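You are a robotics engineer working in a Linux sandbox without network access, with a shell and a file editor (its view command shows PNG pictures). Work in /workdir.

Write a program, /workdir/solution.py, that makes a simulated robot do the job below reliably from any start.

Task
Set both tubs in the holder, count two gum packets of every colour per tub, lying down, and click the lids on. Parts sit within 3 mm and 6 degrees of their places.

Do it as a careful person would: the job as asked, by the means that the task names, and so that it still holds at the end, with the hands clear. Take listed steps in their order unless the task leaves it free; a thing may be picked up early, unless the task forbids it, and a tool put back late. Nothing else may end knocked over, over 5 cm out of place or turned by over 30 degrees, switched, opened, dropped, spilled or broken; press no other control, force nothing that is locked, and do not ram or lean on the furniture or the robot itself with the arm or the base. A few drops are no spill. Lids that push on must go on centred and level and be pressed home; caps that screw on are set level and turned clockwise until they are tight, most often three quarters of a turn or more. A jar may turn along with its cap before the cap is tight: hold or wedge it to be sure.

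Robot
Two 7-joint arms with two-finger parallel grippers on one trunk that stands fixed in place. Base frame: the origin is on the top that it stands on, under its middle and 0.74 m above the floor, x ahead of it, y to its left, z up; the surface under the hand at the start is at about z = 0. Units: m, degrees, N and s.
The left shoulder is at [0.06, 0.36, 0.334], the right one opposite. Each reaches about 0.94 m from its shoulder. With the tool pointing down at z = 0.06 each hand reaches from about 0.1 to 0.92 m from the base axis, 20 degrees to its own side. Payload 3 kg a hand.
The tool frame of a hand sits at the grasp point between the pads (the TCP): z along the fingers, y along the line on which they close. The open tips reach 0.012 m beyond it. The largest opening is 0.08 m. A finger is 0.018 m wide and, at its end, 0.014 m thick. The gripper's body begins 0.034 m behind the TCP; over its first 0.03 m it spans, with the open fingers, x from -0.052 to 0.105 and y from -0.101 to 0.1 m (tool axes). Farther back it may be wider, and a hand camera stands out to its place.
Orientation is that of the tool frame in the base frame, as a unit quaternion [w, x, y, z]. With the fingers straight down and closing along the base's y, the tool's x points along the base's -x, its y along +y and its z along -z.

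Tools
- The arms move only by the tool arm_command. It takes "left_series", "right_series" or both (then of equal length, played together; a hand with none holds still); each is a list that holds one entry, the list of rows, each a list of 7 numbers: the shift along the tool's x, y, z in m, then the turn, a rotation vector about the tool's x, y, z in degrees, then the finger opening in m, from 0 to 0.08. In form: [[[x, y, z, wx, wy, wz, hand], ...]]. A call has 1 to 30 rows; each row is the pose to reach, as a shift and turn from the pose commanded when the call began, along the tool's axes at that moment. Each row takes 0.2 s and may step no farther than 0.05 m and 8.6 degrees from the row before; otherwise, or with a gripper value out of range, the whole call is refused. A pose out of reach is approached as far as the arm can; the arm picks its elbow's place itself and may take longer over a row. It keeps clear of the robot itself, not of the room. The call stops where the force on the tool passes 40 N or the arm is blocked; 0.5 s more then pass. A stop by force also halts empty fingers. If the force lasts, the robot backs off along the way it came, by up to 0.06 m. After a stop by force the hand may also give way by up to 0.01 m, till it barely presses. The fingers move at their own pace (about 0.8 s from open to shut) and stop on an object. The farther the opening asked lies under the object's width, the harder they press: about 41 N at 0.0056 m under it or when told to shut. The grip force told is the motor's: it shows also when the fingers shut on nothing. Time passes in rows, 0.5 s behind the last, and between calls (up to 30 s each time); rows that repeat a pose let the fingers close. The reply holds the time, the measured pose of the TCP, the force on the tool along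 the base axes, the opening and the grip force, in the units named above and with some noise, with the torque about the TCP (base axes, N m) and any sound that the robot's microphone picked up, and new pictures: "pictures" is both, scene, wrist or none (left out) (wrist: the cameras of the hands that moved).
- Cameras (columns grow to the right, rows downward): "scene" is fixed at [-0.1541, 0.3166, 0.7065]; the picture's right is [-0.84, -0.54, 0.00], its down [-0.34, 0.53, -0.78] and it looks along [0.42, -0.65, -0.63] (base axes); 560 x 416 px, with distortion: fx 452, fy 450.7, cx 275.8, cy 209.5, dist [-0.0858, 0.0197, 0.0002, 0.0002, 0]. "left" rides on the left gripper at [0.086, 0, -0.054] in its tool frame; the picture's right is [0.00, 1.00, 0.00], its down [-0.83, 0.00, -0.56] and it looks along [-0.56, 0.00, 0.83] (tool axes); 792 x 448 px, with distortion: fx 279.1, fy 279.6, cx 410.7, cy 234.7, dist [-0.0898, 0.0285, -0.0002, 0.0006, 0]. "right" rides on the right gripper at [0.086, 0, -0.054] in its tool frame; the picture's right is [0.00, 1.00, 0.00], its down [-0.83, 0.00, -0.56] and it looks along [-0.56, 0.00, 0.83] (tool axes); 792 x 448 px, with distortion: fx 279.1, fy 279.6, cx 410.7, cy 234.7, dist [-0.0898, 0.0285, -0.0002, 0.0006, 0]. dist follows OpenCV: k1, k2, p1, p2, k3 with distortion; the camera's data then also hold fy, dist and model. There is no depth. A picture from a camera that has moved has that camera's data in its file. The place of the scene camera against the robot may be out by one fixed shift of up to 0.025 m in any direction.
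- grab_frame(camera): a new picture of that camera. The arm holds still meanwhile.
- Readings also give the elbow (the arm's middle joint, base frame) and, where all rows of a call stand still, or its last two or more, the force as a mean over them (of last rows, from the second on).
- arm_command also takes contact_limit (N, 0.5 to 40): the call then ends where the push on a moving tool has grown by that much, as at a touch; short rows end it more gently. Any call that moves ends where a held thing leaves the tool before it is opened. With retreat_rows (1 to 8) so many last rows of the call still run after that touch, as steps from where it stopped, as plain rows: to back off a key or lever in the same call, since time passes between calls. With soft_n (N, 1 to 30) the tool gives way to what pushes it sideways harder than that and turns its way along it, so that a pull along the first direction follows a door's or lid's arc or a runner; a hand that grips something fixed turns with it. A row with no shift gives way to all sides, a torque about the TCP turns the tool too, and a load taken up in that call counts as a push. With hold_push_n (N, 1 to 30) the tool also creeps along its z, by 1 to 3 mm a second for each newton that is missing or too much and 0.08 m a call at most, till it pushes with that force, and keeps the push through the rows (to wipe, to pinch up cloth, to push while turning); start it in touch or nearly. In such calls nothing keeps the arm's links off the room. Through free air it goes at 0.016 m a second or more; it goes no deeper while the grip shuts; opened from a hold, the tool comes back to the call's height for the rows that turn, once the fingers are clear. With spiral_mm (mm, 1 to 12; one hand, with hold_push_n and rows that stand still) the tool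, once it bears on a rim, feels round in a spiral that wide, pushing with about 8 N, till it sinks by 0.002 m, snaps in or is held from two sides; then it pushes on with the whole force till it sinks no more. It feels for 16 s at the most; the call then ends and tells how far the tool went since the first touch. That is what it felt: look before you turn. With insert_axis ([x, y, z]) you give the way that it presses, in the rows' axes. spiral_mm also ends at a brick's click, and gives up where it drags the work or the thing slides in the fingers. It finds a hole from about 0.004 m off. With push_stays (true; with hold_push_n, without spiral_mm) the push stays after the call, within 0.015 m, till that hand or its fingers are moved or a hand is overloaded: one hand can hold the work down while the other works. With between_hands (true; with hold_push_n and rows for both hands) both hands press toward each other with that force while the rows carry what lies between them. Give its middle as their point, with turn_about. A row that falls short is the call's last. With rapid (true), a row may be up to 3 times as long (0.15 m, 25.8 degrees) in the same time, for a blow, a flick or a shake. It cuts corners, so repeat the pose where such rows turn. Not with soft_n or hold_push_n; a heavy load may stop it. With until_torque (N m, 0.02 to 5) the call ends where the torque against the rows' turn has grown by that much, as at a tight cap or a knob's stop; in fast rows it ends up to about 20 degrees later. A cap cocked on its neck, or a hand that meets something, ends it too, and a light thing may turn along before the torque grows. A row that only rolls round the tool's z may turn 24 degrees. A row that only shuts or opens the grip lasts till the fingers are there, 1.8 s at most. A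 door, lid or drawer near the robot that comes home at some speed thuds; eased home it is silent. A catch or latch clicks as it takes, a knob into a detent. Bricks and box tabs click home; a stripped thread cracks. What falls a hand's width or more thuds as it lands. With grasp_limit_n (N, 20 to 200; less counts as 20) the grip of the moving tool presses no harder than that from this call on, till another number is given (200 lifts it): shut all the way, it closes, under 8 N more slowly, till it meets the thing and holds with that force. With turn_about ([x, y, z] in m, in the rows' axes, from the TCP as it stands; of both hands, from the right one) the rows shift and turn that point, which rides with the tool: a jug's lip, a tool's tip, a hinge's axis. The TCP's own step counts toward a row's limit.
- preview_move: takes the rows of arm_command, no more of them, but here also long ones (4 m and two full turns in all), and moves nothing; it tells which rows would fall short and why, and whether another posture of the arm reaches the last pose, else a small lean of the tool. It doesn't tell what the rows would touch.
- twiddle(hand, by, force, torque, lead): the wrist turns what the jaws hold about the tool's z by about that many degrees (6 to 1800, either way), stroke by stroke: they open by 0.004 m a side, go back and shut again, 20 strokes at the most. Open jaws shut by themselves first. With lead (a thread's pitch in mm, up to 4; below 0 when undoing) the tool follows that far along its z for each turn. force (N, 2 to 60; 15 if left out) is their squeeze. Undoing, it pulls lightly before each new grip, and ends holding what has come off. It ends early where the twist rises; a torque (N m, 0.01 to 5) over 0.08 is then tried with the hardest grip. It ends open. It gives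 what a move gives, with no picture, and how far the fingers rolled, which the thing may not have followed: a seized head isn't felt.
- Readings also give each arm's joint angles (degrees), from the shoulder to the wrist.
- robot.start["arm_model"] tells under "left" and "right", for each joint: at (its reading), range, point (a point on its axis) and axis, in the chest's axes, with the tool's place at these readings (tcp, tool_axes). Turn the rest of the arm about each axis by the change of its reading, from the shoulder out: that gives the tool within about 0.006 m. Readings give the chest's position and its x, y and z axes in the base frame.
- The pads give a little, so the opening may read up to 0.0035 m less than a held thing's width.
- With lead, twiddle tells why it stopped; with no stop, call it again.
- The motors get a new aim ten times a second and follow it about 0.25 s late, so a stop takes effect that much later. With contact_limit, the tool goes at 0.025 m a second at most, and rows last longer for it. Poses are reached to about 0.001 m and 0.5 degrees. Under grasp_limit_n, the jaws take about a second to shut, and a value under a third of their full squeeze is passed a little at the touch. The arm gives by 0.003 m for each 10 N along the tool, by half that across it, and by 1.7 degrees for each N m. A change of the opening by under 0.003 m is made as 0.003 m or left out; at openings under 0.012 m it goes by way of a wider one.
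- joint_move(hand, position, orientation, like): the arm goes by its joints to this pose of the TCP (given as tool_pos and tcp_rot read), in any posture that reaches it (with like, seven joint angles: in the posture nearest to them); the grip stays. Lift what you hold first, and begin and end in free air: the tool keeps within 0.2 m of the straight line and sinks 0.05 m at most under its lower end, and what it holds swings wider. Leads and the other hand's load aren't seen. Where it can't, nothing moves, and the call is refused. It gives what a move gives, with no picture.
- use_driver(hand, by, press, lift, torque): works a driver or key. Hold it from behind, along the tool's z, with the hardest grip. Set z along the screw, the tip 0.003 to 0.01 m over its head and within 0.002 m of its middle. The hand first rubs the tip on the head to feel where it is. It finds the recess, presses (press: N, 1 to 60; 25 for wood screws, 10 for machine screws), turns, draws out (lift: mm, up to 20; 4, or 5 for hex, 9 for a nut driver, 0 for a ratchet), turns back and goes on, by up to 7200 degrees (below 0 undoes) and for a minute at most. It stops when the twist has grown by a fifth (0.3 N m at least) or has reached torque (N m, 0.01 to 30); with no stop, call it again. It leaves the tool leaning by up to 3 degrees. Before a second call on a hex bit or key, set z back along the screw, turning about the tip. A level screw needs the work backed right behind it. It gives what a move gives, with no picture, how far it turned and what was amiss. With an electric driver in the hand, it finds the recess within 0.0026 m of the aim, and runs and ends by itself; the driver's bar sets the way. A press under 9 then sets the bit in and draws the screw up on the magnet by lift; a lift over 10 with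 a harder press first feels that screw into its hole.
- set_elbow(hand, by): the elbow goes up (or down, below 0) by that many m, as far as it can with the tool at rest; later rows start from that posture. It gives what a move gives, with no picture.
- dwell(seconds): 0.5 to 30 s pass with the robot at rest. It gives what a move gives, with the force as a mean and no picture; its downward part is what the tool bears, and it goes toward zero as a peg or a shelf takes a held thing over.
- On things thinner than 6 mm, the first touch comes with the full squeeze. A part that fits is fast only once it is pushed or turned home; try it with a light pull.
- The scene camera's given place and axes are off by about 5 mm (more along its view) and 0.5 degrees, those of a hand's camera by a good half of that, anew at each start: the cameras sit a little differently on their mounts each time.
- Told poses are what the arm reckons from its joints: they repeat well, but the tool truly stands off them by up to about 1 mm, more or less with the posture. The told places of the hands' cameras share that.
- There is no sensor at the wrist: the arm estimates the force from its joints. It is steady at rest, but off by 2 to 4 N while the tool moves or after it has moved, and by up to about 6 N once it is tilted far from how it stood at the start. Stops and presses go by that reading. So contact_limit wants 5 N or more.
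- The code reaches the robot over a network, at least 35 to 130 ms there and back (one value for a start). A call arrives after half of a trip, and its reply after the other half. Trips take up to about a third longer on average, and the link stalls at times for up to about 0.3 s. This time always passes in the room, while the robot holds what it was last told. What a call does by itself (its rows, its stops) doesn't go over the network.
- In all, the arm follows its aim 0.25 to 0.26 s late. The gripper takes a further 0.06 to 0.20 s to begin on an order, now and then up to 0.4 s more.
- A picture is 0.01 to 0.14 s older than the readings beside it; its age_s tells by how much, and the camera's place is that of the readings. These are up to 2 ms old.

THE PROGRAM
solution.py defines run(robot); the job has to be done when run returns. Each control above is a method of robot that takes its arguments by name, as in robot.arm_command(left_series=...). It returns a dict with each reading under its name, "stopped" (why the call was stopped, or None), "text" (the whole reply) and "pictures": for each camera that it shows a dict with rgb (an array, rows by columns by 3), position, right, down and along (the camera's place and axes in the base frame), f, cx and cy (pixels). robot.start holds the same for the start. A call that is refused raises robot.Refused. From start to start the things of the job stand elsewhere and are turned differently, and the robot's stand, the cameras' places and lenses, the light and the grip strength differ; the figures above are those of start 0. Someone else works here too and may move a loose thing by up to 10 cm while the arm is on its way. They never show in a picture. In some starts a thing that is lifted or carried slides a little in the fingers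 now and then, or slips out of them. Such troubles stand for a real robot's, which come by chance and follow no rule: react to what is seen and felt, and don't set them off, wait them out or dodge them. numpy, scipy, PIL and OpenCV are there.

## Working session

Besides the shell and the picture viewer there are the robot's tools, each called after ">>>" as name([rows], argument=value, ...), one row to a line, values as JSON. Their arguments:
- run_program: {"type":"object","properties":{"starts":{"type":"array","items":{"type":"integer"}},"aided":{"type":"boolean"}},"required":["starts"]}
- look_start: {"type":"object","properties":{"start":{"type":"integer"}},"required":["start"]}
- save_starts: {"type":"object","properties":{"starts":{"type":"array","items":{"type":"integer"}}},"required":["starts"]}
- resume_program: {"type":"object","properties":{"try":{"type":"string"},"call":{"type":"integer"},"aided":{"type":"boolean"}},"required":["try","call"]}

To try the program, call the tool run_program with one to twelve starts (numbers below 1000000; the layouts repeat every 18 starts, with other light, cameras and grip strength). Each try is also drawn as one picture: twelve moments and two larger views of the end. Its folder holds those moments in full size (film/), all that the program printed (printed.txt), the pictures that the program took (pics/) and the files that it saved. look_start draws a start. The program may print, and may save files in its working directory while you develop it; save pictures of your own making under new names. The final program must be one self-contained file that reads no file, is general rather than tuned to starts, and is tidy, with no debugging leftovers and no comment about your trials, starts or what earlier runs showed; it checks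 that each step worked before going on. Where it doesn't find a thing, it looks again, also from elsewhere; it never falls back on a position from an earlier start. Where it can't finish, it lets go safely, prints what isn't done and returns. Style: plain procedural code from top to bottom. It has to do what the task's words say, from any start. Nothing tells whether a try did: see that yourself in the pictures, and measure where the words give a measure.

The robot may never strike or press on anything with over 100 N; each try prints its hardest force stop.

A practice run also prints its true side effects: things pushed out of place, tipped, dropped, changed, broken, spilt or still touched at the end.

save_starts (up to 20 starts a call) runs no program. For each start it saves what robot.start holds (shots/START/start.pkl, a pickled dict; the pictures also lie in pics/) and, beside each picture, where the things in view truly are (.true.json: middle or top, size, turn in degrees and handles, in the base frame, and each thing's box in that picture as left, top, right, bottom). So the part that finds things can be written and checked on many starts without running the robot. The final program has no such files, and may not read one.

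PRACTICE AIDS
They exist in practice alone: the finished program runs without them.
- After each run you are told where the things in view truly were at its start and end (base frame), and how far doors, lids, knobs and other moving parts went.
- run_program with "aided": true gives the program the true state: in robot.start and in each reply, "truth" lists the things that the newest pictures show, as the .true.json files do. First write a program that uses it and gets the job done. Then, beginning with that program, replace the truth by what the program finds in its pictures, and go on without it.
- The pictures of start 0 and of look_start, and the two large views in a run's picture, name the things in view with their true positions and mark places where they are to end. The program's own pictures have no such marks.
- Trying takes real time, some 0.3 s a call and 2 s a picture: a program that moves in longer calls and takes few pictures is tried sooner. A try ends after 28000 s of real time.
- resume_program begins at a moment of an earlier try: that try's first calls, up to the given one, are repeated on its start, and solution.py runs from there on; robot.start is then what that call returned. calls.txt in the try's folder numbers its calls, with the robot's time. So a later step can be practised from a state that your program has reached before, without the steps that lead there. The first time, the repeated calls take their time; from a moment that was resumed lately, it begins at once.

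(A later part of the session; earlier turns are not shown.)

```bash
cd /workdir; sed -n 330,341p runs/027_start277/log.txt | cut -c1-260; sed -n 358,368p runs/027_start277/log.txt | cut -c1-260;  sed -n 386,397p runs/027_start277/log.txt | cut -c1-260
```

```text
== easing ('lid', '(0.4154 -0.3042 0.0160 y123.7)', ('right', (0.012, 180, 240), 0), np.float64(9.3), '(0.4553 -0.3053 0.0366 y135.0)') 2s
== come_down ('lid', '(0.4154 -0.3042 0.0160 y123.7)', ('right', (0.012, 180, 240), 0), np.float64(9.3), '(0.4553 -0.3053 0.0366 y135.0)')
237 t718 hop<travel joint r [0.4305, -0.3265, 0.1395] F [-0.6, 0.3, -0.5] op 0.0201 [-20, 18, 7, 134, 35, 81, 21] like-off 0  
238 t720 snap<come_down arm_c r [0.4305, -0.3264, 0.1395] F [-0.5, 0.2, -0.5] op 0.08 [-20, 18, 7, 134, 35, 81, 21]   
     refit lid True [1.0] (0.4162 -0.3035 0.0160 y123.0) moved 1.1  0.0s
239 t721 come_down<take arm_c r [0.431, -0.327, 0.0505] F [0.4, 0.1, -0.1] op 0.08 [-19, 31, 6, 130, 36, 73, 16]   
240 t722 snap<come_down arm_c r [0.4301, -0.3266, 0.0504] F [1.0, 0.7, -0.1] op 0.08 [-19, 31, 6, 130, 37, 72, 16]   
     refit lid True [0.93] (0.4158 -0.3038 0.0160 y123.3) moved 0.5  0.0s
241 t724 take<shift arm_c r [0.4314, -0.3266, 0.0222] F [0.1, 0.7, 0.2] op 0.08 [-18, 35, 6, 128, 36, 70, 15]  STOP stopped in row 8 (right hand): the force on the tool changed by as much as was asked; the commanded pose now l 
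!!!!! Setback: the right hand was held up
242 t726 rise<keep_trying arm_c r [0.4313, -0.3265, 0.15] F [-0.3, 0.8, -1.0] op 0.08 [-19, 16, 6, 134, 36, 82, 22]   
===== close_tub
== easing ('lid', '(0.4490 -0.3042 0.0160 y123.7)', ('right', (0.012, 0, 240), 0), np.float64(10.2), '(0.4553 -0.3053 0.0366 y135.0)') 3s
== come_down ('lid', '(0.4490 -0.3042 0.0160 y123.7)', ('right', (0.012, 0, 240), 0), np.float64(10.2), '(0.4553 -0.3053 0.0366 y135.0)')
254 t764 hop<travel joint r [0.4341, -0.2818, 0.1401] F [3.0, 1.8, 1.2] op 0.0203 [45, 4, -12, 155, -79, 61, -24] like-off 9  
255 t766 snap<come_down arm_c r [0.4341, -0.2818, 0.14] F [3.1, 1.9, 1.2] op 0.08 [45, 4, -12, 155, -79, 61, -24]   
     refit lid True [0.99] (0.4491 -0.3043 0.0160 y123.6) moved 0.2  0.0s
256 t767 come_down<take arm_c r [0.4346, -0.282, 0.0497] F [3.1, 2.6, -0.2] op 0.08 [44, 23, -11, 148, -83, 57, -11]   
257 t768 snap<come_down arm_c r [0.4345, -0.2822, 0.05] F [3.1, 2.3, -0.4] op 0.08 [44, 23, -11, 148, -83, 56, -11]   
     refit lid True [0.93] (0.4493 -0.3045 0.0160 y123.1) moved 0.3  0.0s
258 t770 take<shift arm_c r [0.4348, -0.2814, 0.0221] F [3.4, 0.9, 2.3] op 0.08 [43, 28, -10, 146, -84, 55, -8]  STOP stopped in row 7 (right hand): the force on the tool changed by as much as was asked; the commanded pose now l 
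!!!!! Setback: the right hand was held up
259 t772 rise<keep_trying arm_c r [0.4333, -0.2807, 0.1504] F [3.1, 1.5, -0.9] op 0.08 [43, 2, -10, 155, -77, 62, -25]   
== easing ('lid', '(0.4818 -0.3051 0.0160 y123.0)', ('right', (0.012, 0, 240), 0), np.float64(4.8), '(0.4553 -0.3053 0.0366 y135.0)') 2s
== come_down ('lid', '(0.4818 -0.3051 0.0160 y123.0)', ('right', (0.012, 0, 240), 0), np.float64(4.8), '(0.4553 -0.3053 0.0366 y135.0)')
271 t804 hop<travel joint r [0.5036, -0.2868, 0.1566] F [2.2, 3.2, -2.3] op 0.0199 [51, 7, -34, 140, -31, 48, -2] like-off 4  
272 t806 hop<travel joint r [0.4668, -0.2822, 0.1401] F [4.0, 2.2, 1.2] op 0.0199 [73, 10, -43, 150, -76, 55, -27] like-off 3  
273 t808 snap<come_down arm_c r [0.467, -0.2825, 0.14] F [4.1, 2.3, 1.1] op 0.0796 [73, 10, -43, 150, -76, 55, -26]   
     refit lid True [0.99] (0.4810 -0.3045 0.0160 y123.7) moved 0.9  0.0s
274 t810 come_down<take arm_c r [0.4657, -0.2816, 0.0491] F [3.1, 2.3, -0.1] op 0.0796 [68, 30, -37, 145, -76, 44, -16]   
275 t811 snap<come_down arm_c r [0.4653, -0.2825, 0.0493] F [3.4, 2.2, 0.0] op 0.0796 [68, 30, -37, 145, -77, 43, -15]   
     refit lid True [0.93] (0.4811 -0.3045 0.0160 y123.5) moved 0.1  0.0s
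276 t813 take<shift arm_c r [0.4669, -0.2819, 0.0222] F [2.1, 1.6, -0.2] op 0.0796 [68, 36, -36, 142, -76, 41, -13]  STOP stopped in row 7 (right hand): the force on the tool changed by as much as was asked; the commanded pose now l 
!!!!! Setback: the right hand was held up
277 t814 rise<keep_trying arm_c r [0.4656, -0.282, 0.1502] F [3.3, 2.1, 0.1] op 0.0796 [72, 7, -42, 151, -77, 57, -28]   
```

```bash
cd /workdir; cat dev/plan.py | sed -n 200,479p
```

```text
            route, node = [], 1
            while node:
                route, node = [move[1] for move in hops(nodes[came_from[node]], nodes[node])] + route, came_from[node]
            return route
    return None


# ---------------------------------------------------------------- choosing grips

def grip(penalty, opening, width, z, turn, pitch=0, roll=0, x=0.0, y=0.0, sink=0.0):
    """tool: the hand's pose in the thing's frame. sink: how much lower the fingertips are to meet the ground.
    hold: the thing's pose in the hand, once the pads have squared it."""
    return {"penalty": penalty, "opening": opening, "width": width, "tool": down(z, turn, pitch, roll, x, y), "sink": sink,
            "hold": inv(down(z - sink, turn, pitch, 0, x, y)), "name": (opening, turn, pitch, roll, x, y)}


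def plain_grips(kind):
    """Grips with which a thing can go straight to its place."""
    if kind in ROW:
        return [grip(abs(pitch) / 4 + abs(roll) / 6, 0.028, 0.008, 0.0265, turn, pitch, roll)
                for turn in (0, 180) for pitch in (0, 8, -8, 14, -14) for roll in (0, 6, -6, 11, -11)]
    if kind in FLAT:
        return [grip(abs(pitch) / 3 + (opening < 0.04), opening, 0.021, 0.024, turn, pitch, sink=0.012)
                for turn in (0, 180) for pitch in (0, 8, -8) for opening in (0.042, 0.032)]
    z, pitches = {"tub": (0.052, (0, 10, -10, 20, -20)), "lid": (0.02, (0, 10, -10))}[kind]
    return [grip(abs(pitch) / 8 + abs(x) * 100 + (opening < 0.08), opening, 0.058, z, turn, pitch, 0, x)
            for turn in (0, 180) for pitch in pitches for x in (0, 0.01, -0.01) for opening in (0.08, 0.07)]


def turning_grips(kind):
    """Grips at the edges all round a tub or a lid, across its width and, for a tub, from floor to rim."""
    half, grips = np.array(MODELS[kind]["size"]) / 2, []
    for across, depth in ((frame(), 0.012), (frame("x", 90), 0.004))[:2 if kind == "tub" else 1]:
        for pitch in range(0, 360, 15):
            for turn in (0, 180):
                tool = across @ down(0, turn, pitch)
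                way, width = tool[:3, 2].round(3), 2 * half @ abs(tool[:3, 1])
                inset = np.minimum(2 * half - 0.002 - abs(tool[:3, :3]) @ (0.009, 0, 0.012), depth)
                tool = moved(*(0, 0, half[2]) - np.sign(way) * (half - inset)) @ tool
                grips.append({"penalty": 0, "opening": 0.08, "width": width, "tool": tool, "sink": 0, "hold": inv(tool), "name": (depth, turn, pitch)})
    return grips


def slides(thing):
    return (thing["kind"] in SLID or tipped(thing["pose"])) and lies_flat(thing)


def awkward_grips(thing):
    """Grips that serve only to move a thing to where it is easier to get at. A rack is slid by one of its blocks, other things under the fingertips."""
    kind, leans = thing["kind"], (0, 15, -15, 28, -28, 40, -40)
    if kind == "rack":
        return [grip(abs(pitch) / 12 + abs(x) * 15, 0.06, 0.05, 0.0205, turn, pitch, 0, x, y)
                for x in (0, 0.046, -0.046, 0.084, -0.084) for y in (0.039, -0.039) for turn in (0, 180) for pitch in leans[:5]]
    if slides(thing):
        middle = box_of(thing)[0]
        top = inv(thing["pose"]) @ levelled(middle, 2 * middle[2, 3])
        tips = [grip(abs(pitch) / 10 + abs(x) * 60, 0.02, 0, 0.012, turn, pitch, 0, x)
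                for turn in range(0, 360, 20) for pitch in leans[:3] for x in (0, 0.015, -0.015)]
        return [{**tip, "tool": top @ tip["tool"]} for tip in tips]
    if tipped(thing["pose"]):
        return turning_grips(kind)
    if kind in ROW:
        return ([grip(abs(pitch) / 20 + abs(roll) / 8 + abs(x) * 50, 0.028, 0.008, 0.0225, turn, pitch, roll, x)
                 for turn in (0, 180) for pitch in leans for roll in (0, 11, -11) for x in (0, 0.015, -0.015)]
                + [grip(2 + abs(pitch) / 20, 0.064, 0.046, 0.0225, turn, pitch) for turn in (90, 270) for pitch in leans])
    if kind in FLAT:
        return [grip(abs(pitch) / 10 + abs(x) * 50, width + 0.016, width, 0.024, turn + flip, pitch, 0, x, sink=0.012)
                for turn, width, x in ((0, 0.021, 0), (0, 0.021, 0.013), (0, 0.021, -0.013), (90, 0.046, 0)) for flip in (0, 180) for pitch in leans[:3]]
    if kind == "tub":
        return ([grip(abs(pitch) / 20 + abs(x) * 50, 0.074, 0.058, 0.054, turn, pitch, 0, x)
                 for turn in (0, 180) for pitch in leans for x in (0, 0.02, -0.02)]
                + [grip(2 + abs(pitch) / 20, 0.026, 0.003, 0.057, turn + flip, pitch, 0, side * x, side * y)
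                   for turn, x, y in ((0, 0, 0.0275), (90, 0.0375, 0)) for flip in (0, 180) for side in (1, -1) for pitch in leans[:5]])
    return [grip(abs(pitch) / 20 + abs(x) * 50, 0.074, 0.058, 0.02, turn, pitch, 0, x)
            for turn in (0, 180) for pitch in leans for x in (0, 0.015, -0.015, 0.03, -0.03)]


def approaches(tool):
    """Ways down to a pose, as (penalty, [hover, ready, pose]): from straight above, or from the side away from a foot."""
    foot = min(ARM_FOOT.values(), key=lambda foot: norm(tool[:2, 3] - foot[:2]))
    away = (tool[:2, 3] - foot[:2]) / norm(tool[:2, 3] - foot[:2])
    return [(shift * 20, [moved(*away * shift, max(HOVER - tool[2, 3], 0.07)) @ tool, moved(z=READY) @ tool, tool])
            for shift in ((0, 0.04, 0.08) if norm(tool[:2, 3] - foot[:2]) < 0.3 else (0,))]


def filled_in(stops):
    return [stops[0]] + [pose for a, b in zip(stops, stops[1:]) for pose in between(a, b, 3)]


def steep(tool):
    return tool[2, 2] < -0.4


def hand_change(hand):
    return float(norm(ARMS[hand]["joints"] - PARKED) < 30)


def plan_pick(thing, grips, limit, onward):
    """The easiest way to take the thing, counting the cost of what is to follow; None if all cost more than the limit."""
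    boxes, options, later = obstacles(thing), [], {}
    for grip in (grip for grip in grips if steep(thing["pose"] @ grip["tool"])):
        for penalty, stops in approaches(thing["pose"] @ grip["tool"]):
            cost = grip["penalty"] + penalty + squeeze(tool_room(filled_in(stops), grip["opening"], boxes).min())
            options += [(cost + hand_change(hand), hand, grip, stops, (hand, grip["name"], penalty)) for hand in HANDS]
    best = None
    for cost, hand, grip, stops, name in sorted(options, key=lambda option: option[0]):
        held = (hand, grip["hold"].tobytes())
        if cost + later.get(held, 0) < limit and name not in thing.get("failed", ()):
            joints, effort = best_posture(hand, stops, boxes)
            if cost + effort < limit and held not in later:
                later[held] = onward(hand, grip)
            cost += effort + later.get(held, 0)
            if cost < limit:
                limit, best = cost, {"thing": thing, "hand": hand, "grip": grip, "stops": stops, "joints": joints, "name": name, "cost": cost}
    return best


def on_table(pose, opening):
    """A goal. touches: the things that the hand may come near there. opening: the fingers' as they let go."""
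    return {"pose": pose, "touches": [], "opening": opening, "hover": HOVER}


def plan_put(hand, thing, hold, goal):
    """The easier of the two ways round to bring a held thing down on the goal."""
    boxes = obstacles(thing, *goal["touches"])
    ways = []
    for turn in (0, 180):
        tool = goal["pose"] @ frame("z", turn) @ inv(hold)
        stops = [moved(z=max(goal["hover"] - tool[2, 3], 0.04)) @ tool, tool]
        cost = squeeze(tool_room(filled_in(stops), goal["opening"], boxes, {"thing": thing, "hold": hold}).min()) if steep(tool) else np.inf
        joints, effort = best_posture(hand, stops, boxes) if np.isfinite(cost) else (None, np.inf)
        ways.append({"turn": turn, "joints": joints, "cost": float(cost + effort)})
    return min(ways, key=lambda way: way["cost"])


def plan_delivery(things, goals, limit):
    """The easiest way to bring one of the things straight to one of the goals."""
    best = None
    for thing in things:
        for goal in goals:
            way = plan_pick(thing, plain_grips(thing["kind"]), limit, lambda hand, grip: plan_put(hand, thing, grip["hold"], goal)["cost"])
            if way:
                limit, best = way["cost"], {**way, "goal": goal}
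    return best


def place(thing, pose):
    """Notes a thing's new pose; what stands on it goes along."""
    for rider in THINGS:
        if rider.get("on") is thing:
            place(rider, pose @ inv(thing["pose"]) @ rider["pose"])
    thing["pose"] = pose


def table_room(thing, poses):
    """How far the thing would keep from each of the others and from the table's edge, at each of these poses."""
    length, width, height = MODELS[thing["kind"]]["size"]
    levels = (0, height / 2, height) if tipped(poses[0]) else (height / 2,)
    points = np.concatenate([grid(np.linspace(-length, length, 13) / 2, np.linspace(-width, width, 11) / 2, z).reshape(-1, 3) for z in levels])
    points = np.array([apply(pose, points) for pose in poses])
    riders = [other for other in THINGS if other.get("on") is thing]
    tabs = [(holder["pose"], HOLDER_TABS) for holder in things_of("holder")]
    gaps = [box_gaps(points, 0, [box]) for box in obstacles(thing, *riders) + FOOT_BOXES + tabs]
    return np.array(gaps + [points[..., 0].min(1) - TABLE["area"][0], points[..., 1].min(1) - TABLE["area"][2]]).T


def slide_places(thing):
    """Poses to which the thing can be slid, the handiest first."""
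    pose, middle = thing["pose"], box_of(thing)[0][:3, 3]
    steps = [(abs(far - 0.033) + abs(turn) * 0.0008, frame("z", turn, middle + apply(frame("z", way), (far, 0, 0))) @ moved(*-middle) @ pose)
             for far in (0.02, 0.033, 0.055, 0.08, 0.12, 0.17) for way in range(0, 360, 30) for turn in (0, 18, -18, 40, -40)]
    least = np.minimum(table_room(thing, [pose]) - 0.001, 0.006)
    return [goal for _, goal in sorted(steps, key=lambda step: step[0]) if (table_room(thing, between(pose, goal, 6)) > least).all()]


def free_places(thing, near):
    """Poses on the bare table with room all round for the thing, the nearest first."""
    spots = [frame("z", turn, (x, y, 0)) for x in np.arange(0.2, 0.6, 0.05) for y in np.arange(-0.7, 0.7, 0.05) for turn in (0, 90, 45, 135)]
    return sorted((spot for spot, room in zip(spots, table_room(thing, spots).min(1)) if room > 0.035), key=lambda spot: apart(spot, near))[::3]


def resting_poses(thing, lies, near):
    """Poses at free places of the table in which the thing lies in one of these ways."""
    length, width, height = MODELS[thing["kind"]]["size"]
    lies = [moved(z=-apply(lie, block(length, width, -height / 2, height / 2))[:, 2].min()) @ lie @ moved(z=-height / 2) for lie in lies]
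    spots = free_places(thing, near)[:60]
    return [spot @ frame("z", turn) @ lie for lie in lies for spot in spots for turn in (0, 180)]


def resting_place(hand, thing, hold, opening, poses):
    """The first of these poses in which the hand can easily set the thing down, or None."""
    return next((pose for pose in poses if plan_put(hand, thing, hold, on_table(pose, opening))["cost"] < 8), None)


def plan_turning(thing, lies):
    """A way to take a thing that has tipped over and to set it down in one of these lies."""
    def onward(hand, grip):
        pose = places[hand, grip["name"]] = resting_place(hand, thing, grip["hold"], grip["opening"], poses)
        return np.inf if pose is None else sum(8 * (1 - abs((at @ grip["tool"])[2, 2])) ** 2 for at in (thing["pose"], pose))

    for lie in lies:
        places, poses = {}, resting_poses(thing, [lie], thing["pose"])
        way = plan_pick(thing, turning_grips(thing["kind"]), HARD, onward)
        if way:
            return {**way, "to": places[way["hand"], way["grip"]["name"]], "slide": False}
    return None


def plan_righting(thing):
    """A way to turn a thing that has tipped over toward standing, or else to move it to where that can be done."""
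    start, lies = thing["pose"], LIES[thing["kind"]]
    now = int(np.argmax([abs(lie[2, :2]) @ abs(start[2, :2]) + lie[2, 2] * start[2, 2] for lie in lies]))
    way = plan_turning(thing, lies[:max(now, 1)])
    for pose in [] if way else slide_places(thing)[::3] if slides(thing) else resting_poses(thing, [lies[now]], start)[:24]:
        failed = thing.pop("failed", [])
        place(thing, pose)
        helps = plan_turning(thing, lies[:now])
        thing.update(pose=start, failed=failed)
        way = plan_shift(thing, pose) if helps else None
        if way:
            break
    return way


def plan_shift(thing, pose):
    """The easiest way to slide or carry the thing to this pose on the table."""
    start, boxes = thing["pose"], obstacles(thing)

    def carried(hand, grip):
        return plan_put(hand, thing, grip["hold"], on_table(pose, grip["opening"]))["cost"]

    def slid(hand, grip):
        tools = [step @ grip["tool"] for step in [start] + between(start, pose, 3)]
        tools.append(moved(z=READY) @ tools[-1])
        cost = squeeze(tool_room(tools, grip["opening"], still).min())
        return cost + (best_posture(hand, tools[::-1], boxes)[1] if np.isfinite(cost) else 0)

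    still = obstacles(thing, *[other for other in THINGS if other.get("on") is thing])
    way = plan_pick(thing, awkward_grips(thing), HARD, slid if slides(thing) else carried)
    return way and {**way, "to": pose, "slide": slides(thing)}


def plan_easing(thing, goals):
    """A way to move the thing, or the rack that it stands in, so that it can then be brought to one of the goals."""
    if tipped(thing["pose"]):
        return plan_righting(thing)
    for mover in [thing["on"], thing] if thing.get("on") else [thing]:
        start, tries = mover["pose"], 0
        if not plan_pick(mover, awkward_grips(mover), HARD, lambda hand, grip: 0):
            continue
        for pose in (slide_places(mover) if slides(mover) else free_places(mover, start))[:150]:
            place(mover, pose)
            helps = plan_delivery([thing], goals, EASY - 3)
            place(mover, start)
            way = plan_shift(mover, pose) if helps else None
            tries += bool(helps)
            if way:
                return way
            if tries > 12:
                break
    return None


def plan_looks(spot, hands=HANDS):
    """Postures from which a hand's camera sees this spot, one for each side, the easiest first."""
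    boxes, found = obstacles(), []
    tall = [box for box in boxes + FOOT_BOXES if corners(box)[:, 2].max() > 0.1]
    for turn in range(0, 360, 45):
        for back in (0.02, 0.1, 0.19):
            tool = frame("z", turn, (*spot[:2, 3], 0)) @ down(0.2, x=-back)
            sight = np.linspace(apply(tool, CAMERA), spot[:3, 3] + (0, 0, 0.03), 12)
            if tool_room([tool], 0.08, boxes)[0] > 0.02 and box_gaps(sight[None], 0, tall)[0] > 0.015:
                for hand in hands:
                    joints, cost = best_posture(hand, [tool], boxes)
                    cost += back * 15 + hand_change(hand) * 2 + (0.5 if turn % 180 else 0) + (1 if turn % 90 else 0)
                    found += [(cost + norm(joints - ARMS[hand]["joints"]) / 300, hand, joints, turn)] if np.isfinite(cost) else []
    best = {}
    for _, hand, joints, turn in sorted(found, key=lambda look: look[0]):
        best.setdefault(turn, (hand, joints))
    return list(best.values())
```

```bash
cd /workdir; for f in runs/02[2-7]*/log.txt; do awk -v f=$f '/^== come_down \(.(lid|tub)/ && /\((0.012|0.004), [0-9]+, [0-9]+\)/{l=$0; n=0; on=1; next} on&&/^[0-9]+ /{n++} on&&/Setback/{print f, substr(l,14,90), "->", $0; on=0} on&&/set_down/{print f, substr(l,14,90), "-> ok"; on=0}' $f; done | cut -c1-200
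```

```text
runs/022_start181/log.txt ('lid', '(0.4120 0.0634 0.0155 y71.6)', ('left', (0.012, 180, 240), 0), np.float64(7.4), ' -> !!!!! Setback: the left hand was held up
runs/022_start181/log.txt ('lid', '(0.4126 0.0634 0.0155 y71.7)', ('left', (0.012, 180, 195), 0), np.float64(0.5), ' -> !!!!! Setback: the left hand was held up
runs/022_start181/log.txt ('lid', '(0.4125 0.0630 0.0155 y72.0)', ('left', (0.012, 0, 165), 0), np.float64(0.7), '(0 -> !!!!! Setback: the left hand was held up
runs/022_start181/log.txt ('lid', '(0.4111 0.0615 0.0155 y71.5)', ('right', (0.012, 180, 240), 0), np.float64(4.8),  -> !!!!! Setback: the right hand was held up
runs/022_start181/log.txt ('lid', '(0.4103 0.0639 0.0155 y71.5)', ('right', (0.012, 0, 165), 0), np.float64(0.3), '( -> !!!!! Setback: the right hand was held up
runs/022_start181/log.txt ('lid', '(0.4103 0.0638 0.0155 y71.7)', ('right', (0.012, 180, 195), 0), np.float64(0.3),  -> !!!!! Setback: the right hand was held up
runs/022_start181/log.txt ('lid', '(0.4102 0.0641 0.0155 y72.2)', ('right', (0.012, 180, 210), 0), np.float64(0.4),  -> !!!!! Setback: the right hand was held up
runs/022_start181/log.txt ('lid', '(0.4102 0.0640 0.0155 y71.9)', ('left', (0.012, 180, 210), 0), np.float64(4.1), ' -> !!!!! Setback: the left hand was held up
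runs/022_start181/log.txt ('lid', '(0.4126 0.0632 0.0155 y71.8)', ('left', (0.012, 180, 225), 0), np.float64(5.7), ' -> !!!!! Setback: the left hand was held up
runs/022_start181/log.txt ('lid', '(0.4127 0.0636 0.0155 y71.8)', ('right', (0.012, 180, 225), 0), np.float64(1.9),  -> !!!!! Setback: the right hand was held up
runs/022_start187/log.txt ('tub', '(0.5484 -0.6514 0.0287 y154.1)', ('right', (0.004, 0, 30), 0), np.float64(2.5), ' -> ok
runs/022_start187/log.txt ('tub', '(0.4856 -0.6480 0.0387 y76.4)', ('right', (0.012, 0, 330), 0), np.float64(5.5), ' -> ok
runs/022_start187/log.txt ('tub', '(0.3922 -0.4593 0.0288 y104.4)', ('right', (0.004, 0, 45), 0), np.float64(2.2), ' -> ok
runs/022_start187/log.txt ('tub', '(0.4851 -0.4502 0.0386 y69.4)', ('right', (0.004, 0, 270), 0), np.float64(0.0), ' -> ok
runs/022_start187/log.txt ('tub', '(0.4740 -0.4743 0.0388 y46.3)', ('left', (0.012, 180, 60), 0), np.float64(3.8), ' -> ok
runs/022_start188/log.txt ('tub', '(0.4885 -0.5906 0.0380 y170.6)', ('right', (0.012, 180, 45), 0), np.float64(1.7), -> ok
runs/022_start188/log.txt ('tub', '(0.4451 -0.5581 0.0264 y75.9)', ('right', (0.004, 180, 150), 0), np.float64(3.6), -> ok
runs/022_start188/log.txt ('tub', '(0.4149 -0.5474 0.0387 y117.5)', ('right', (0.004, 0, 270), 0), np.float64(0.1),  -> ok
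runs/022_start188/log.txt ('tub', '(0.4839 -0.5507 0.0373 y79.2)', ('right', (0.012, 180, 60), 0), np.float64(6.7),  -> ok
runs/022_start188/log.txt ('tub', '(0.3894 -0.6942 0.0272 y73.1)', ('right', (0.004, 180, 45), 0), np.float64(2.7),  -> ok
runs/022_start188/log.txt ('tub', '(0.3904 -0.7091 0.0367 y37.9)', ('right', (0.012, 180, 60), 0), np.float64(2.7),  -> ok
runs/022_start188/log.txt ('tub', '(0.3653 -0.6114 0.0277 y15.3)', ('right', (0.004, 180, 225), 0), np.float64(1.4), -> ok
runs/022_start188/log.txt ('tub', '(0.4274 -0.5783 0.0377 y2.1)', ('right', (0.012, 0, 315), 0), np.float64(2.3), '( -> ok
runs/022_start188/log.txt ('tub', '(0.4506 -0.5533 0.0642 y90.4)', ('right', (0.012, 180, 150), 0), np.float64(2.7), -> ok
runs/022_start188/log.txt ('tub', '(0.4515 -0.6335 0.0382 y41.8)', ('right', (0.012, 0, 315), 0), np.float64(3.3), ' -> ok
runs/022_start189/log.txt ('tub', '(0.4970 -0.1966 0.0237 y151.7)', ('left', (0.004, 180, 210), 0), np.float64(4.5), -> !!!!! Setback: a tub is not where it was
runs/022_start190/log.txt ('tub', '(0.3248 -0.1519 0.0517 y177.8)', ('left', (0.012, 0, 315), 0), np.float64(2.5), ' -> ok
runs/022_start190/log.txt ('tub', '(0.4344 -0.2132 0.0283 y140.6)', ('left', (0.004, 180, 210), 0), np.float64(2.6), -> ok
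runs/022_start190/log.txt ('tub', '(0.4865 -0.4014 0.0387 y102.3)', ('right', (0.004, 0, 270), 0), np.float64(1.0),  -> ok
runs/022_start190/log.txt ('tub', '(0.4744 -0.4216 0.0379 y47.7)', ('left', (0.012, 180, 45), 0), np.float64(2.9), ' -> !!!!! Setback: a tub is not where it was
runs/022_start190/log.txt ('tub', '(0.4476 -0.3434 0.0379 y99.2)', ('left', (0.012, 0, 315), 0), np.float64(3.0), '( -> ok
runs/022_start190/log.txt ('tub', '(0.4051 -0.1758 0.0286 y89.4)', ('left', (0.004, 0, 210), 0), np.float64(2.4), '( -> ok
runs/022_start190/log.txt ('tub', '(0.2374 -0.1023 0.0383 y130.2)', ('left', (0.012, 180, 60), 0), np.float64(8.7),  -> ok
runs/022_start191/log.txt ('tub', '(0.2569 -0.0913 0.0282 y99.7)', ('left', (0.004, 180, 225), 0), np.float64(1.6),  -> ok
runs/022_start191/log.txt ('tub', '(0.4466 -0.1593 0.0379 y169.9)', ('left', (0.012, 180, 60), 0), np.float64(2.5),  -> ok
runs/025_start234/log.txt ('tub', '(0.4166 -0.2862 0.0290 y118.9)', ('right', (0.004, 180, 150), 0), np.float64(3.5) -> !!!!! Setback: the fingertips did not touch as planned
runs/025_start234/log.txt ('tub', '(0.4206 -0.2819 0.0290 y117.3)', ('right', (0.004, 0, 210), 0), np.float64(3.2),  -> !!!!! Setback: the fingertips did not touch as planned
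runs/025_start234/log.txt ('tub', '(0.4526 -0.2836 0.0290 y116.7)', ('right', (0.004, 180, 210), 0), np.float64(2.9) -> !!!!! Setback: the fingertips did not touch as planned
runs/025_start234/log.txt ('tub', '(0.4519 -0.2831 0.0290 y116.4)', ('left', (0.004, 180, 210), 0), np.float64(3.4), -> !!!!! Setback: the fingertips did not touch as planned
runs/025_start234/log.txt ('tub', '(0.4519 -0.2831 0.0290 y116.0)', ('left', (0.004, 0, 150), 0), np.float64(2.5), ' -> !!!!! Setback: the fingertips did not touch as planned
runs/025_start234/log.txt ('tub', '(0.4519 -0.2828 0.0290 y117.1)', ('left', (0.004, 180, 225), 0), np.float64(3.9), -> !!!!! Setback: the fingertips did not touch as planned
runs/025_start234/log.txt ('tub', '(0.4521 -0.2833 0.0290 y116.0)', ('right', (0.004, 180, 225), 0), np.float64(5.1) -> !!!!! Setback: the fingertips did not touch as planned
runs/027_start270/log.txt ('tub', '(0.4425 -0.3462 0.0290 y94.6)', ('right', (0.004, 180, 45), 0), np.float64(1.9),  -> ok
runs/027_start270/log.txt ('tub', '(0.3844 -0.3506 0.0390 y175.9)', ('right', (0.012, 180, 60), 0), np.float64(4.3), -> ok
runs/027_start270/log.txt ('tub', '(0.4554 -0.4184 0.0290 y118.0)', ('right', (0.004, 180, 45), 0), np.float64(1.5), -> ok
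runs/027_start270/log.txt ('tub', '(0.3848 -0.4005 0.0390 y6.1)', ('right', (0.012, 180, 60), 0), np.float64(4.4), ' -> ok
runs/027_start270/log.txt ('tub', '(0.4239 -0.4282 0.0239 y85.3)', ('right', (0.004, 180, 225), 0), np.float64(1.9), -> ok
runs/027_start270/log.txt ('tub', '(0.3840 -0.4524 0.0390 y76.3)', ('right', (0.012, 180, 60), 0), np.float64(4.1),  -> ok
runs/027_start271/log.txt ('tub', '(0.4768 -0.0019 0.0290 y30.0)', ('right', (0.004, 0, 30), 0), np.float64(2.7), '( -> ok
runs/027_start271/log.txt ('tub', '(0.3868 0.0502 0.0390 y88.9)', ('right', (0.012, 180, 60), 0), np.float64(2.6), ' -> ok
runs/027_start271/log.txt ('tub', '(0.4357 0.0483 0.0290 y83.3)', ('left', (0.004, 0, 45), 0), np.float64(2.7), '(0. -> ok
runs/027_start271/log.txt ('tub', '(0.3850 0.0496 0.0390 y153.9)', ('left', (0.012, 180, 60), 0), np.float64(2.3), ' -> ok
runs/027_start275/log.txt ('tub', '(0.4801 -0.2278 0.0290 y68.3)', ('right', (0.004, 0, 45), 0), np.float64(6.4), '( -> ok
runs/027_start275/log.txt ('tub', '(0.5332 -0.2499 0.0390 y23.3)', ('left', (0.012, 180, 45), 0), np.float64(3.2), ' -> ok
runs/027_start277/log.txt ('lid', '(0.4154 -0.3042 0.0160 y123.7)', ('right', (0.012, 180, 240), 0), np.float64(9.3) -> !!!!! Setback: the right hand was held up
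runs/027_start277/log.txt ('lid', '(0.4490 -0.3042 0.0160 y123.7)', ('right', (0.012, 0, 240), 0), np.float64(10.2), -> !!!!! Setback: the right hand was held up
runs/027_start277/log.txt ('lid', '(0.4818 -0.3051 0.0160 y123.0)', ('right', (0.012, 0, 240), 0), np.float64(4.8),  -> !!!!! Setback: the right hand was held up
runs/027_start277/log.txt ('lid', '(0.4471 -0.3022 0.0160 y123.8)', ('right', (0.012, 0, 240), 0), np.float64(11.6), -> !!!!! Setback: the right hand was held up
runs/027_start277/log.txt ('lid', '(0.4790 -0.3029 0.0160 y123.4)', ('right', (0.012, 0, 240), 0), np.float64(5.0),  -> !!!!! Setback: the right hand was held up
runs/027_start277/log.txt ('lid', '(0.4632 -0.3125 0.0160 y123.6)', ('right', (0.012, 0, 240), 0), np.float64(6.7),  -> !!!!! Setback: the right hand was held up
runs/027_start277/log.txt ('lid', '(0.4912 -0.2963 0.0160 y123.5)', ('right', (0.012, 0, 240), 0), np.float64(4.7),  -> !!!!! Setback: the right hand was held up
runs/027_start278/log.txt ('tub', '(0.4044 -0.6290 0.0290 y111.2)', ('right', (0.004, 180, 150), 0), np.float64(2.6) -> ok
runs/027_start278/log.txt ('tub', '(0.3680 -0.6582 0.0390 y42.7)', ('right', (0.012, 180, 60), 0), np.float64(3.3),  -> ok
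runs/027_start279/log.txt ('tub', '(0.3988 -0.1172 0.0290 y92.6)', ('left', (0.004, 0, 225), 0), np.float64(2.6), '( -> ok
runs/027_start279/log.txt ('tub', '(0.3860 -0.1000 0.0390 y110.3)', ('left', (0.012, 180, 60), 0), np.float64(2.5),  -> ok
runs/027_start281/log.txt ('tub', '(0.3189 0.1181 0.0390 y166.6)', ('right', (0.012, 180, 60), 0), np.float64(3.0),  -> ok
runs/027_start281/log.txt ('tub', '(0.4597 -0.2107 0.0290 y140.9)', ('right', (0.004, 180, 45), 0), np.float64(1.7), -> ok
runs/027_start281/log.txt ('tub', '(0.3854 -0.1998 0.0390 y21.6)', ('right', (0.012, 180, 60), 0), np.float64(2.2),  -> ok
runs/027_start284/log.txt ('tub', '(0.3937 0.0155 0.0290 y52.1)', ('left', (0.004, 0, 30), 0), np.float64(2.6), '(0. -> ok
runs/027_start284/log.txt ('tub', '(0.3361 -0.0037 0.0390 y107.7)', ('left', (0.012, 180, 60), 0), np.float64(2.8),  -> ok
runs/027_start284/log.txt ('tub', '(0.4053 0.0052 0.0290 y133.1)', ('right', (0.004, 180, 45), 0), np.float64(3.0),  -> ok
runs/027_start284/log.txt ('tub', '(0.4337 0.0010 0.0390 y146.3)', ('left', (0.012, 0, 315), 0), np.float64(4.6), '( -> ok
runs/027_start284/log.txt ('tub', '(0.3426 0.1714 0.0712 y70.4)', ('left', (0.012, 0, 315), 0), np.float64(4.5), '(0 -> ok
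runs/027_start284/log.txt ('tub', '(0.4143 0.1690 0.0390 y44.8)', ('left', (0.012, 180, 45), 0), np.float64(1.6), '( -> !!!!! Setback: a tub is not where it was
runs/027_start284/log.txt ('tub', '(0.4720 0.1444 0.0390 y28.7)', ('left', (0.012, 180, 60), 0), np.float64(2.3), '( -> ok
runs/027_start286/log.txt ('tub', '(0.3336 -0.1461 0.0390 y10.4)', ('right', (0.012, 180, 60), 0), np.float64(2.4),  -> ok
runs/027_start286/log.txt ('tub', '(0.1009 0.0185 0.0290 y42.9)', ('right', (0.004, 180, 225), 0), np.float64(1.6),  -> ok
runs/027_start286/log.txt ('tub', '(0.3259 -0.1266 0.0390 y32.7)', ('right', (0.012, 0, 315), 0), np.float64(1.8), ' -> ok
runs/027_start286/log.txt ('tub', '(0.3309 0.0311 0.0290 y19.4)', ('right', (0.004, 180, 210), 0), np.float64(2.2),  -> ok
runs/027_start286/log.txt ('tub', '(0.2877 0.0514 0.0390 y92.2)', ('right', (0.012, 180, 60), 0), np.float64(5.6), ' -> ok
runs/027_start287/log.txt ('tub', '(0.3977 0.0629 0.0290 y86.6)', ('right', (0.004, 180, 225), 0), np.float64(1.6),  -> ok
runs/027_start287/log.txt ('tub', '(0.4329 0.1689 0.0390 y89.5)', ('right', (0.012, 180, 60), 0), np.float64(5.1), ' -> ok
```

```bash
cd /workdir; sed -n 1,125p dev/plan.py
```

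```text
# ---------------------------------------------------------------- keeping clear

def things_of(*kinds):
    return [thing for thing in THINGS if thing["kind"] in kinds]


def all_but(*ignored):
    return [thing for thing in THINGS if not any(thing is other for other in ignored) and thing["pose"] is not None]


def box_of(thing):
    if thing["kind"] == "card":
        return thing["pose"] @ frame("y", 29, (CARD_FACE[0, 0], 0, 0)) @ moved(0.073, 0, 0.152), np.array([0.075, 0.212, 0.154])
    size = np.array(MODELS[thing["kind"]]["size"])
    return thing["pose"] @ moved(z=size[2] / 2), size / 2


def lies_flat(thing):
    """Whether the thing rests on the bare table with one of its sides."""
    middle, half = box_of(thing)
    axis = abs(middle[2, :3]).argmax()
    return abs(middle[2, axis]) > 0.99 and middle[2, 3] < half[axis] + 0.005


def settle(thing):
    """Makes the pose of a thing that lies flat exact in height and tilt."""
    middle, half = box_of(thing)
    up = middle[2, :3].round()
    lean = np.degrees(np.cross(up, middle[2, :3]))
    place(thing, moved(z=half @ abs(up) - middle[2, 3]) @ middle @ nudge(np.r_[0, 0, 0, lean]) @ moved(z=-half[2]))


def obstacles(*ignored):
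    return MAST_BOXES + [SIDE_WALL] + FIXED + [box_of(thing) for thing in all_but(*ignored)]


def box_gaps(middles, radii, boxes):
    """The least distance from each set of balls to the boxes."""
    least = np.ones(len(middles))
    low, high = middles.min((0, 1)), middles.max((0, 1))
    for pose, half in boxes:
        extent = abs(pose[:3, :3]) @ half + np.max(radii) + 0.05
        if (pose[:3, 3] + extent > low).all() and (pose[:3, 3] - extent < high).all():
            beyond = abs((middles - pose[:3, 3]) @ pose[:3, :3]) - half
            distance = np.sqrt((beyond.clip(0) ** 2).sum(-1)) + beyond.max(-1).clip(None, 0)
            least = np.minimum(least, (distance - radii).min(-1))
    return least


def ball_gaps(middles, radii, others, other_radii):
    return (norm(middles[:, :, None] - others[:, None], axis=-1) - radii[:, None] - other_radii).min((1, 2))


def surface(kind):
    """Points all over a thing, in its frame."""
    length, width, height = MODELS[kind]["size"]
    return np.concatenate([grid(np.linspace(-length, length, 5) / 2, np.linspace(-width, width, 4) / 2, z).reshape(-1, 3) for z in (0, height)])


def tool_room(tools, opening, boxes, load=None):
    """How far the hand, and what it holds, keeps from the room and the arms' feet at each of these poses."""
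    tools = np.array(tools)
    balls = np.concatenate([HAND_BALLS] + [(FINGER_BALLS + (0, opening / 2, 0, 0)) * (1, side, 1, 1) for side in (1, -1)])
    wider = np.where(np.arange(len(balls)) < len(HAND_BALLS), 0, 0.022)
    if load:
        points = apply(load["hold"], surface(load["thing"]["kind"]))
        balls, wider = np.r_[balls, np.c_[points, np.zeros(len(points))]], np.r_[wider, np.full(len(points), -0.015)]
    middles, radii = balls[:, :3] @ tools[:, :3, :3].transpose(0, 2, 1) + tools[:, None, :3, 3], balls[:, 3]
    table = (middles[..., 2] - radii)[:, :len(HAND_BALLS)].min(1)
    palm = PALM @ tools[:, :3, :3].transpose(0, 2, 1) + tools[:, None, :3, 3]
    return np.minimum.reduce([box_gaps(middles, radii, boxes), ball_gaps(middles, radii + wider, FOOT_BALLS[None, :, :3], FOOT_BALLS[:, 3]),
                              ball_gaps(palm, np.zeros(len(PALM)), FOOT_TOPS[None], 0.146), table])


def arm_balls(hand, joints):
    frames = link_frames(hand, joints)
    return np.stack([frames[int(link)][:, :3] @ (x, y, z, 1) for link, x, y, z, _ in ARM_BALLS], 1)


def arm_room(hand, joints, boxes, other_joints=PARKED):
    """How far the links keep from the room and from the robot in each of these postures."""
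    middles, radii = arm_balls(hand, joints), ARM_BALLS[:, 4]
    links, outer = slice(UPPER_ARM.stop, -4), slice(UPPER_ARM.stop, None)
    own = ball_gaps(middles[:, FOREARM], radii[FOREARM], middles[:, UPPER_ARM], radii[UPPER_ARM])
    other = ball_gaps(middles[:, outer], radii[outer], arm_balls(OTHER[hand], other_joints), radii)
    room = np.minimum(box_gaps(middles[:, links], radii[links], boxes), (middles[..., 2] - radii)[:, links].min(1))
    shoulder = norm(middles[:, FOREARM.start] - ARM_FOOT[OTHER[hand]] - (0, 0, LINK_D[0]), axis=1)
    return np.minimum.reduce([own - 0.014, other - 0.014, room - 0.01, shoulder - 0.314])


def squeeze(room):
    """The cost of having only so much room."""
    return np.where(room < 0.003, np.inf, 6 * (1 - room / 0.016).clip(0) ** 2)


def strain(hand, joints):
    """The cost of each posture: near the joints' ends, with elbow or wrist swung out, or like one that could not be reached."""
    slack = np.minimum(joints - JOINT_LOW, JOINT_HIGH - joints)
    costs = (((10 - slack).clip(0) / 5) ** 2).sum(1) + ((joints[:, [0, 2, 4]] / (130, 80, 80)) ** 2).sum(1)
    twist, bend = abs(joints[:, 4]), joints[:, 5]
    costs += ((20 - bend) / 10).clip(0, 1) * ((twist - 25) / 5).clip(0) + ((abs(joints[:, 2]) - 55) / 7).clip(0, 4)
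    costs[(twist > 100) | (twist > 40) & (bend < 15)] = np.inf
    for barred in ARMS[hand]["barred"]:
        costs[abs(joints - barred).max(1) < 10] = np.inf
    return costs


def next_posture(hand, tool, joints, boxes):
    """The posture that the arm can slide into from these joints on its way to a pose nearby, and its cost."""
    options = postures(hand, tool, joints[6] + np.arange(-45, 45.1, 1.5))
    options = options[abs(options - joints).max(1) < 50]
    if len(options) == 0:
        return None, np.inf
    costs = strain(hand, options) + squeeze(arm_room(hand, options, boxes))
    best = np.argmin(costs + (((options - joints) / 30) ** 2).sum(1))
    return options[best], costs[best]


def best_posture(hand, tools, boxes):
    """The posture at the first of these poses from which the arm follows them all most easily, and its cost."""
    options = postures(hand, tools[-1])
    options = options[np.argsort(strain(hand, options))[:100]]
    if len(options) == 0:
```

```bash
cd /workdir; cat dev/ld.py; grep -n -A12 "come_down ('lid', '(0.4126 0.0634" runs/022_start181/log.txt | cut -c1-200 | head -30; grep -n "LIES\|SLID\|\"lid\"" dev/geo.py dev/see.py | cut -c1-260; grep -n "HAND_BALLS\|FINGER_BALLS\|^PALM" -A3 dev/geo.py dev/kin1.py | cut -c1-240 | head -30
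```

```text
import sys,warnings,time,os; sys.path.insert(0,'/workdir/dev')
from u import load,proj,ray,ortho,survey,truth,shots,show,mont,pickle,glob,json
for f in ('head','geo','kin1','see','plan','job'):
    if os.path.exists(f'/workdir/dev/{f}.py'): exec(compile(open(f'/workdir/dev/{f}.py').read(),f'/workdir/dev/{f}.py','exec'))
np.set_printoptions(precision=3,suppress=True,linewidth=170)
def sviews(i):
    out=[]
    for h,p,pos,q,j in pickle.load(open(glob.glob(f'/workdir/runs/00[45]_start{i}/log.pkl')[0],'rb')):
        T=moved(*pos); T[:3,:3]=Rotation.from_quat([*q[1:],q[0]]).as_matrix(); v=make_view(h,p,T,0.08); v['rgb']=p['rgb']; out.append(v)
    for h in HANDS: calibrate(h,out)
    return [without_hand(v) for v in out]
def xyy(T): return '(%.4f %.4f %5.1f)'%(T[0,3],T[1,3],np.degrees(np.arctan2(T[1,0],T[0,0]))%180)
def pic(v):
    im=v['rgb'][:,:,::-1].copy(); im[np.isnan(v['tone'][...,0])]//=2; return im
def draw(im,v,T,shape,col=(0,255,0),s=1):
    P=apply(T,shape); h=cv2.convexHull(bearings(v,P).astype(np.float32),returnPoints=False)[:,0]
    Q=np.concatenate([np.linspace(P[i],P[j],10) for i,j in zip(h,np.roll(h,-1))])
    cv2.polylines(im,[(((pixels(v,Q)+.5)*s-.5)*8).astype(np.int32)],True,col,1,cv2.LINE_AA,3)
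def stream(f):
    with open(f,'rb') as h:
        while True:
            try: yield pickle.load(h)
            except EOFError: return
class Run:
    def __init__(s,name):
        s.dir=glob.glob(f'/workdir/runs/{name}')[0]; s.rec=list(stream(s.dir+'/rec.pkl')); s.meta={m['id']:m for m in stream(s.dir+'/views.pkl')}
        last=s.meta[max(s.meta)]; s.mount,s.table=last['mount'],last['table']
    def view(s,i,mask=True):
        m=s.meta[i]; r=s.rec[i][2]; p=dict(r['pictures'][m['hand']]); p['rgb']=cv2.imdecode(p['rgb'],1)
        UNBENT.clear(); MOUNT.update(s.mount); TABLE_TONE.update(s.table)
        v=make_view(m['hand'],p,m['tool'],m['opening']); v=bare(v) if mask else v
        v.update(rgb=p['rgb'],truth=r.get('truth'),meta=m,id=i); return v
    def ids(s,*who): return [i for i,m in s.meta.items() if all(w in m['who'] for w in who)]
    def show(s,ids,out='v/a.png',cols=3,scale=0.7,crop=None,things=False):
        ims=[]
        for i in ids:
            v=s.view(i); im=v['rgb'][:,:,::-1].copy()
            if crop: x0,y0,x1,y1=crop
            else: x0,y0,x1,y1=0,0,792,448
            im=cv2.resize(im,None,fx=scale,fy=scale,interpolation=cv2.INTER_CUBIC if scale>1 else cv2.INTER_AREA)
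            if things:
                L=v['meta']['load']
                for t in v['meta']['things']+([{'kind':L['kind'],'pose':v['tool']@L['hold']}] if L else []):
                    if t['pose'] is not None and apart(t['pose'],v['tool'])<0.25: draw(im,v,t['pose'],MODELS[t['kind']]['outlines'][0][0],s=scale)
            im=im[int(y0*scale):int(y1*scale),int(x0*scale):int(x1*scale)].copy()
            cv2.putText(im,str(i),(5,15),0,0.5,(0,255,255),1); ims.append(im)
        mont(ims,out,cols)
def tpose(t):
    if 'packet' in t['name']: return frame('z',t['yaw'],(*t['centre'][:2],t['centre'][2]-0.0105))
    return frame('z',t['yaw'],(*t['centre'][:2],t['centre'][2]-0.033))
def zoom(v,centre,half,s,shapes=(),label=''):
    c=pixels(v,centre).astype(int); im=cv2.resize(v['rgb'][:,:,::-1],None,fx=s,fy=s,interpolation=cv2.INTER_CUBIC)
    for T,shape,col in shapes: draw(im,v,T,shape,col,s)
    im=cv2.copyMakeBorder(im,*[half*s]*4,cv2.BORDER_CONSTANT); c=c.clip(0,(791,447))
    im=im[c[1]*s:(c[1]+2*half)*s,c[0]*s:(c[0]+2*half)*s].copy(); cv2.putText(im,f"{v['id']} {label}",(5,15),0,0.5,(0,255,255),1); return im
247:== come_down ('lid', '(0.4126 0.0634 0.0155 y71.7)', ('left', (0.012, 180, 195), 0), np.float64(0.5), '(0.4500 0.1500 0.0160 y90.0)')
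248-173 t450 hop<travel joint l [0.491, 0.0893, 0.1904] F [0.3, 0.1, 1.4] op 0.08 [-18, 10, 46, 134, 14, 42, 89] like-off 3  
249-174 t452 hop<travel joint l [0.4207, 0.0889, 0.1397] F [-0.1, 0.7, 0.1] op 0.08 [-4, 6, 37, 146, 25, 32, 84] like-off 1  
250-175 t453 snap<come_down arm_c l [0.4209, 0.0889, 0.1398] F [-0.2, 0.6, 0.1] op 0.08 [-4, 6, 37, 146, 25, 32, 84]   
251-     refit lid True [1.0] (0.4122 0.0636 0.0155 y72.2) moved 0.4  0.0s
252-176 t454 come_down<take arm_c l [0.4208, 0.0901, 0.0489] F [-0.4, 1.0, 2.9] op 0.08 [1, 23, 31, 145, 18, 17, 85]   
253-177 t455 snap<come_down arm_c l [0.4206, 0.0902, 0.0485] F [-1.0, 0.8, 2.2] op 0.08 [1, 23, 31, 145, 18, 17, 85]   
254-     refit lid True [0.91] (0.4125 0.0630 0.0155 y72.0) moved 0.6  0.0s
255-178 t457 take<shift arm_c l [0.4216, 0.0883, 0.0189] F [-0.4, 0.8, 2.9] op 0.08 [5, 28, 27, 143, 16, 13, 86]  STOP stopped in row 7 (left hand): the force on the tool changed by as much as was ask
256-!!!!! Setback: the left hand was held up
257-179 t459 rise<keep_trying arm_c l [0.4213, 0.0884, 0.1506] F [-0.6, 1.1, -0.3] op 0.08 [-1, 4, 35, 146, 26, 34, 84]   
258-===== close_tub
259-== easing ('lid', '(0.4125 0.0630 0.0155 y72.0)', ('left', (0.012, 0, 165), 0), np.float64(0.7), '(0.4500 0.1500 0.0160 y90.0)') 21s
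dev/geo.py:154:    "lid": {"size": (0.078, 0.058, 0.016), "look": "red", "levels": (0.014,), "quantile": 0.5, "band": 0.009, "least": 0.48, "close": 0.5, "loose": 0.7,
dev/geo.py:173:LIES = {"tub": (frame(), frame("y", 90), frame("x", 90), frame("y", 180)), "lid": (frame(), frame("y", 70), frame("y", 180))}
dev/geo.py:179:SLID = ("lid", "rack")
dev/geo.py:181:BEDS = {"lid": ("rack", "holder", "tub"), **dict.fromkeys(ROW + ("tub",), ("rack", "holder"))}
dev/see.py:297:    if kind == "lid" and pose[2, 2] < -0.5:
dev/geo.py:99:HAND_BALLS = np.array([(x, y, -0.046, 0.012) for x in (-0.011, 0.011) for y in np.linspace(-0.09, 0.09, 15)]
dev/geo.py-100-                      + [(0, y, z, 0.033) for z in (-0.075, -0.115) for y in np.linspace(-0.07, 0.07, 6)]
dev/geo.py-101-                      + [(0.087, 0, -0.056, 0.022), (0.066, 0, -0.08, 0.016), (0.046, 0, -0.1, 0.016)])
dev/geo.py:102:FINGER_BALLS = np.array([(x, y, z, r) for x in (-0.003, 0.003) for y, z, r in ((0.007, 0.005, 0.007), (0.009, -0.008, 0.009), (0.013, -0.023, 0.012))])
dev/geo.py-103-FOOT_BALLS = np.array([(foot[0] + x, foot[1], z, r) for foot in ARM_FOOT.values() for x, z, r in (
dev/geo.py-104-    (0.002, 0.01, 0.104), (0.002, 0.04, 0.104), (0.002, 0.07, 0.097), (0.002, 0.1, 0.097), (0.002, 0.13, 0.079),
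dev/geo.py-105-    (0, 0.16, 0.056), (0, 0.19, 0.056), (0, 0.22, 0.056), (-0.07, 0.05, 0.09))])
dev/geo.py:106:PALM = np.array([(0, y, -0.04) for y in np.linspace(-0.05, 0.05, 5)])
dev/geo.py-107-FOOT_TOPS = np.array([(*foot[:2], 0.15) for foot in ARM_FOOT.values()])
dev/geo.py-108-MAST_BOXES = [(moved(0, 0.003, 0.06), np.array([0.045, 0.045, 0.06])), (moved(-0.01, 0.003, 0.13), np.array([0.088, 0.028, 0.022])),
dev/geo.py-109-              (frame("y", -11.7, (-0.088, 0.01, 0.55)), np.array([0.025, 0.025, 0.45]))]
```

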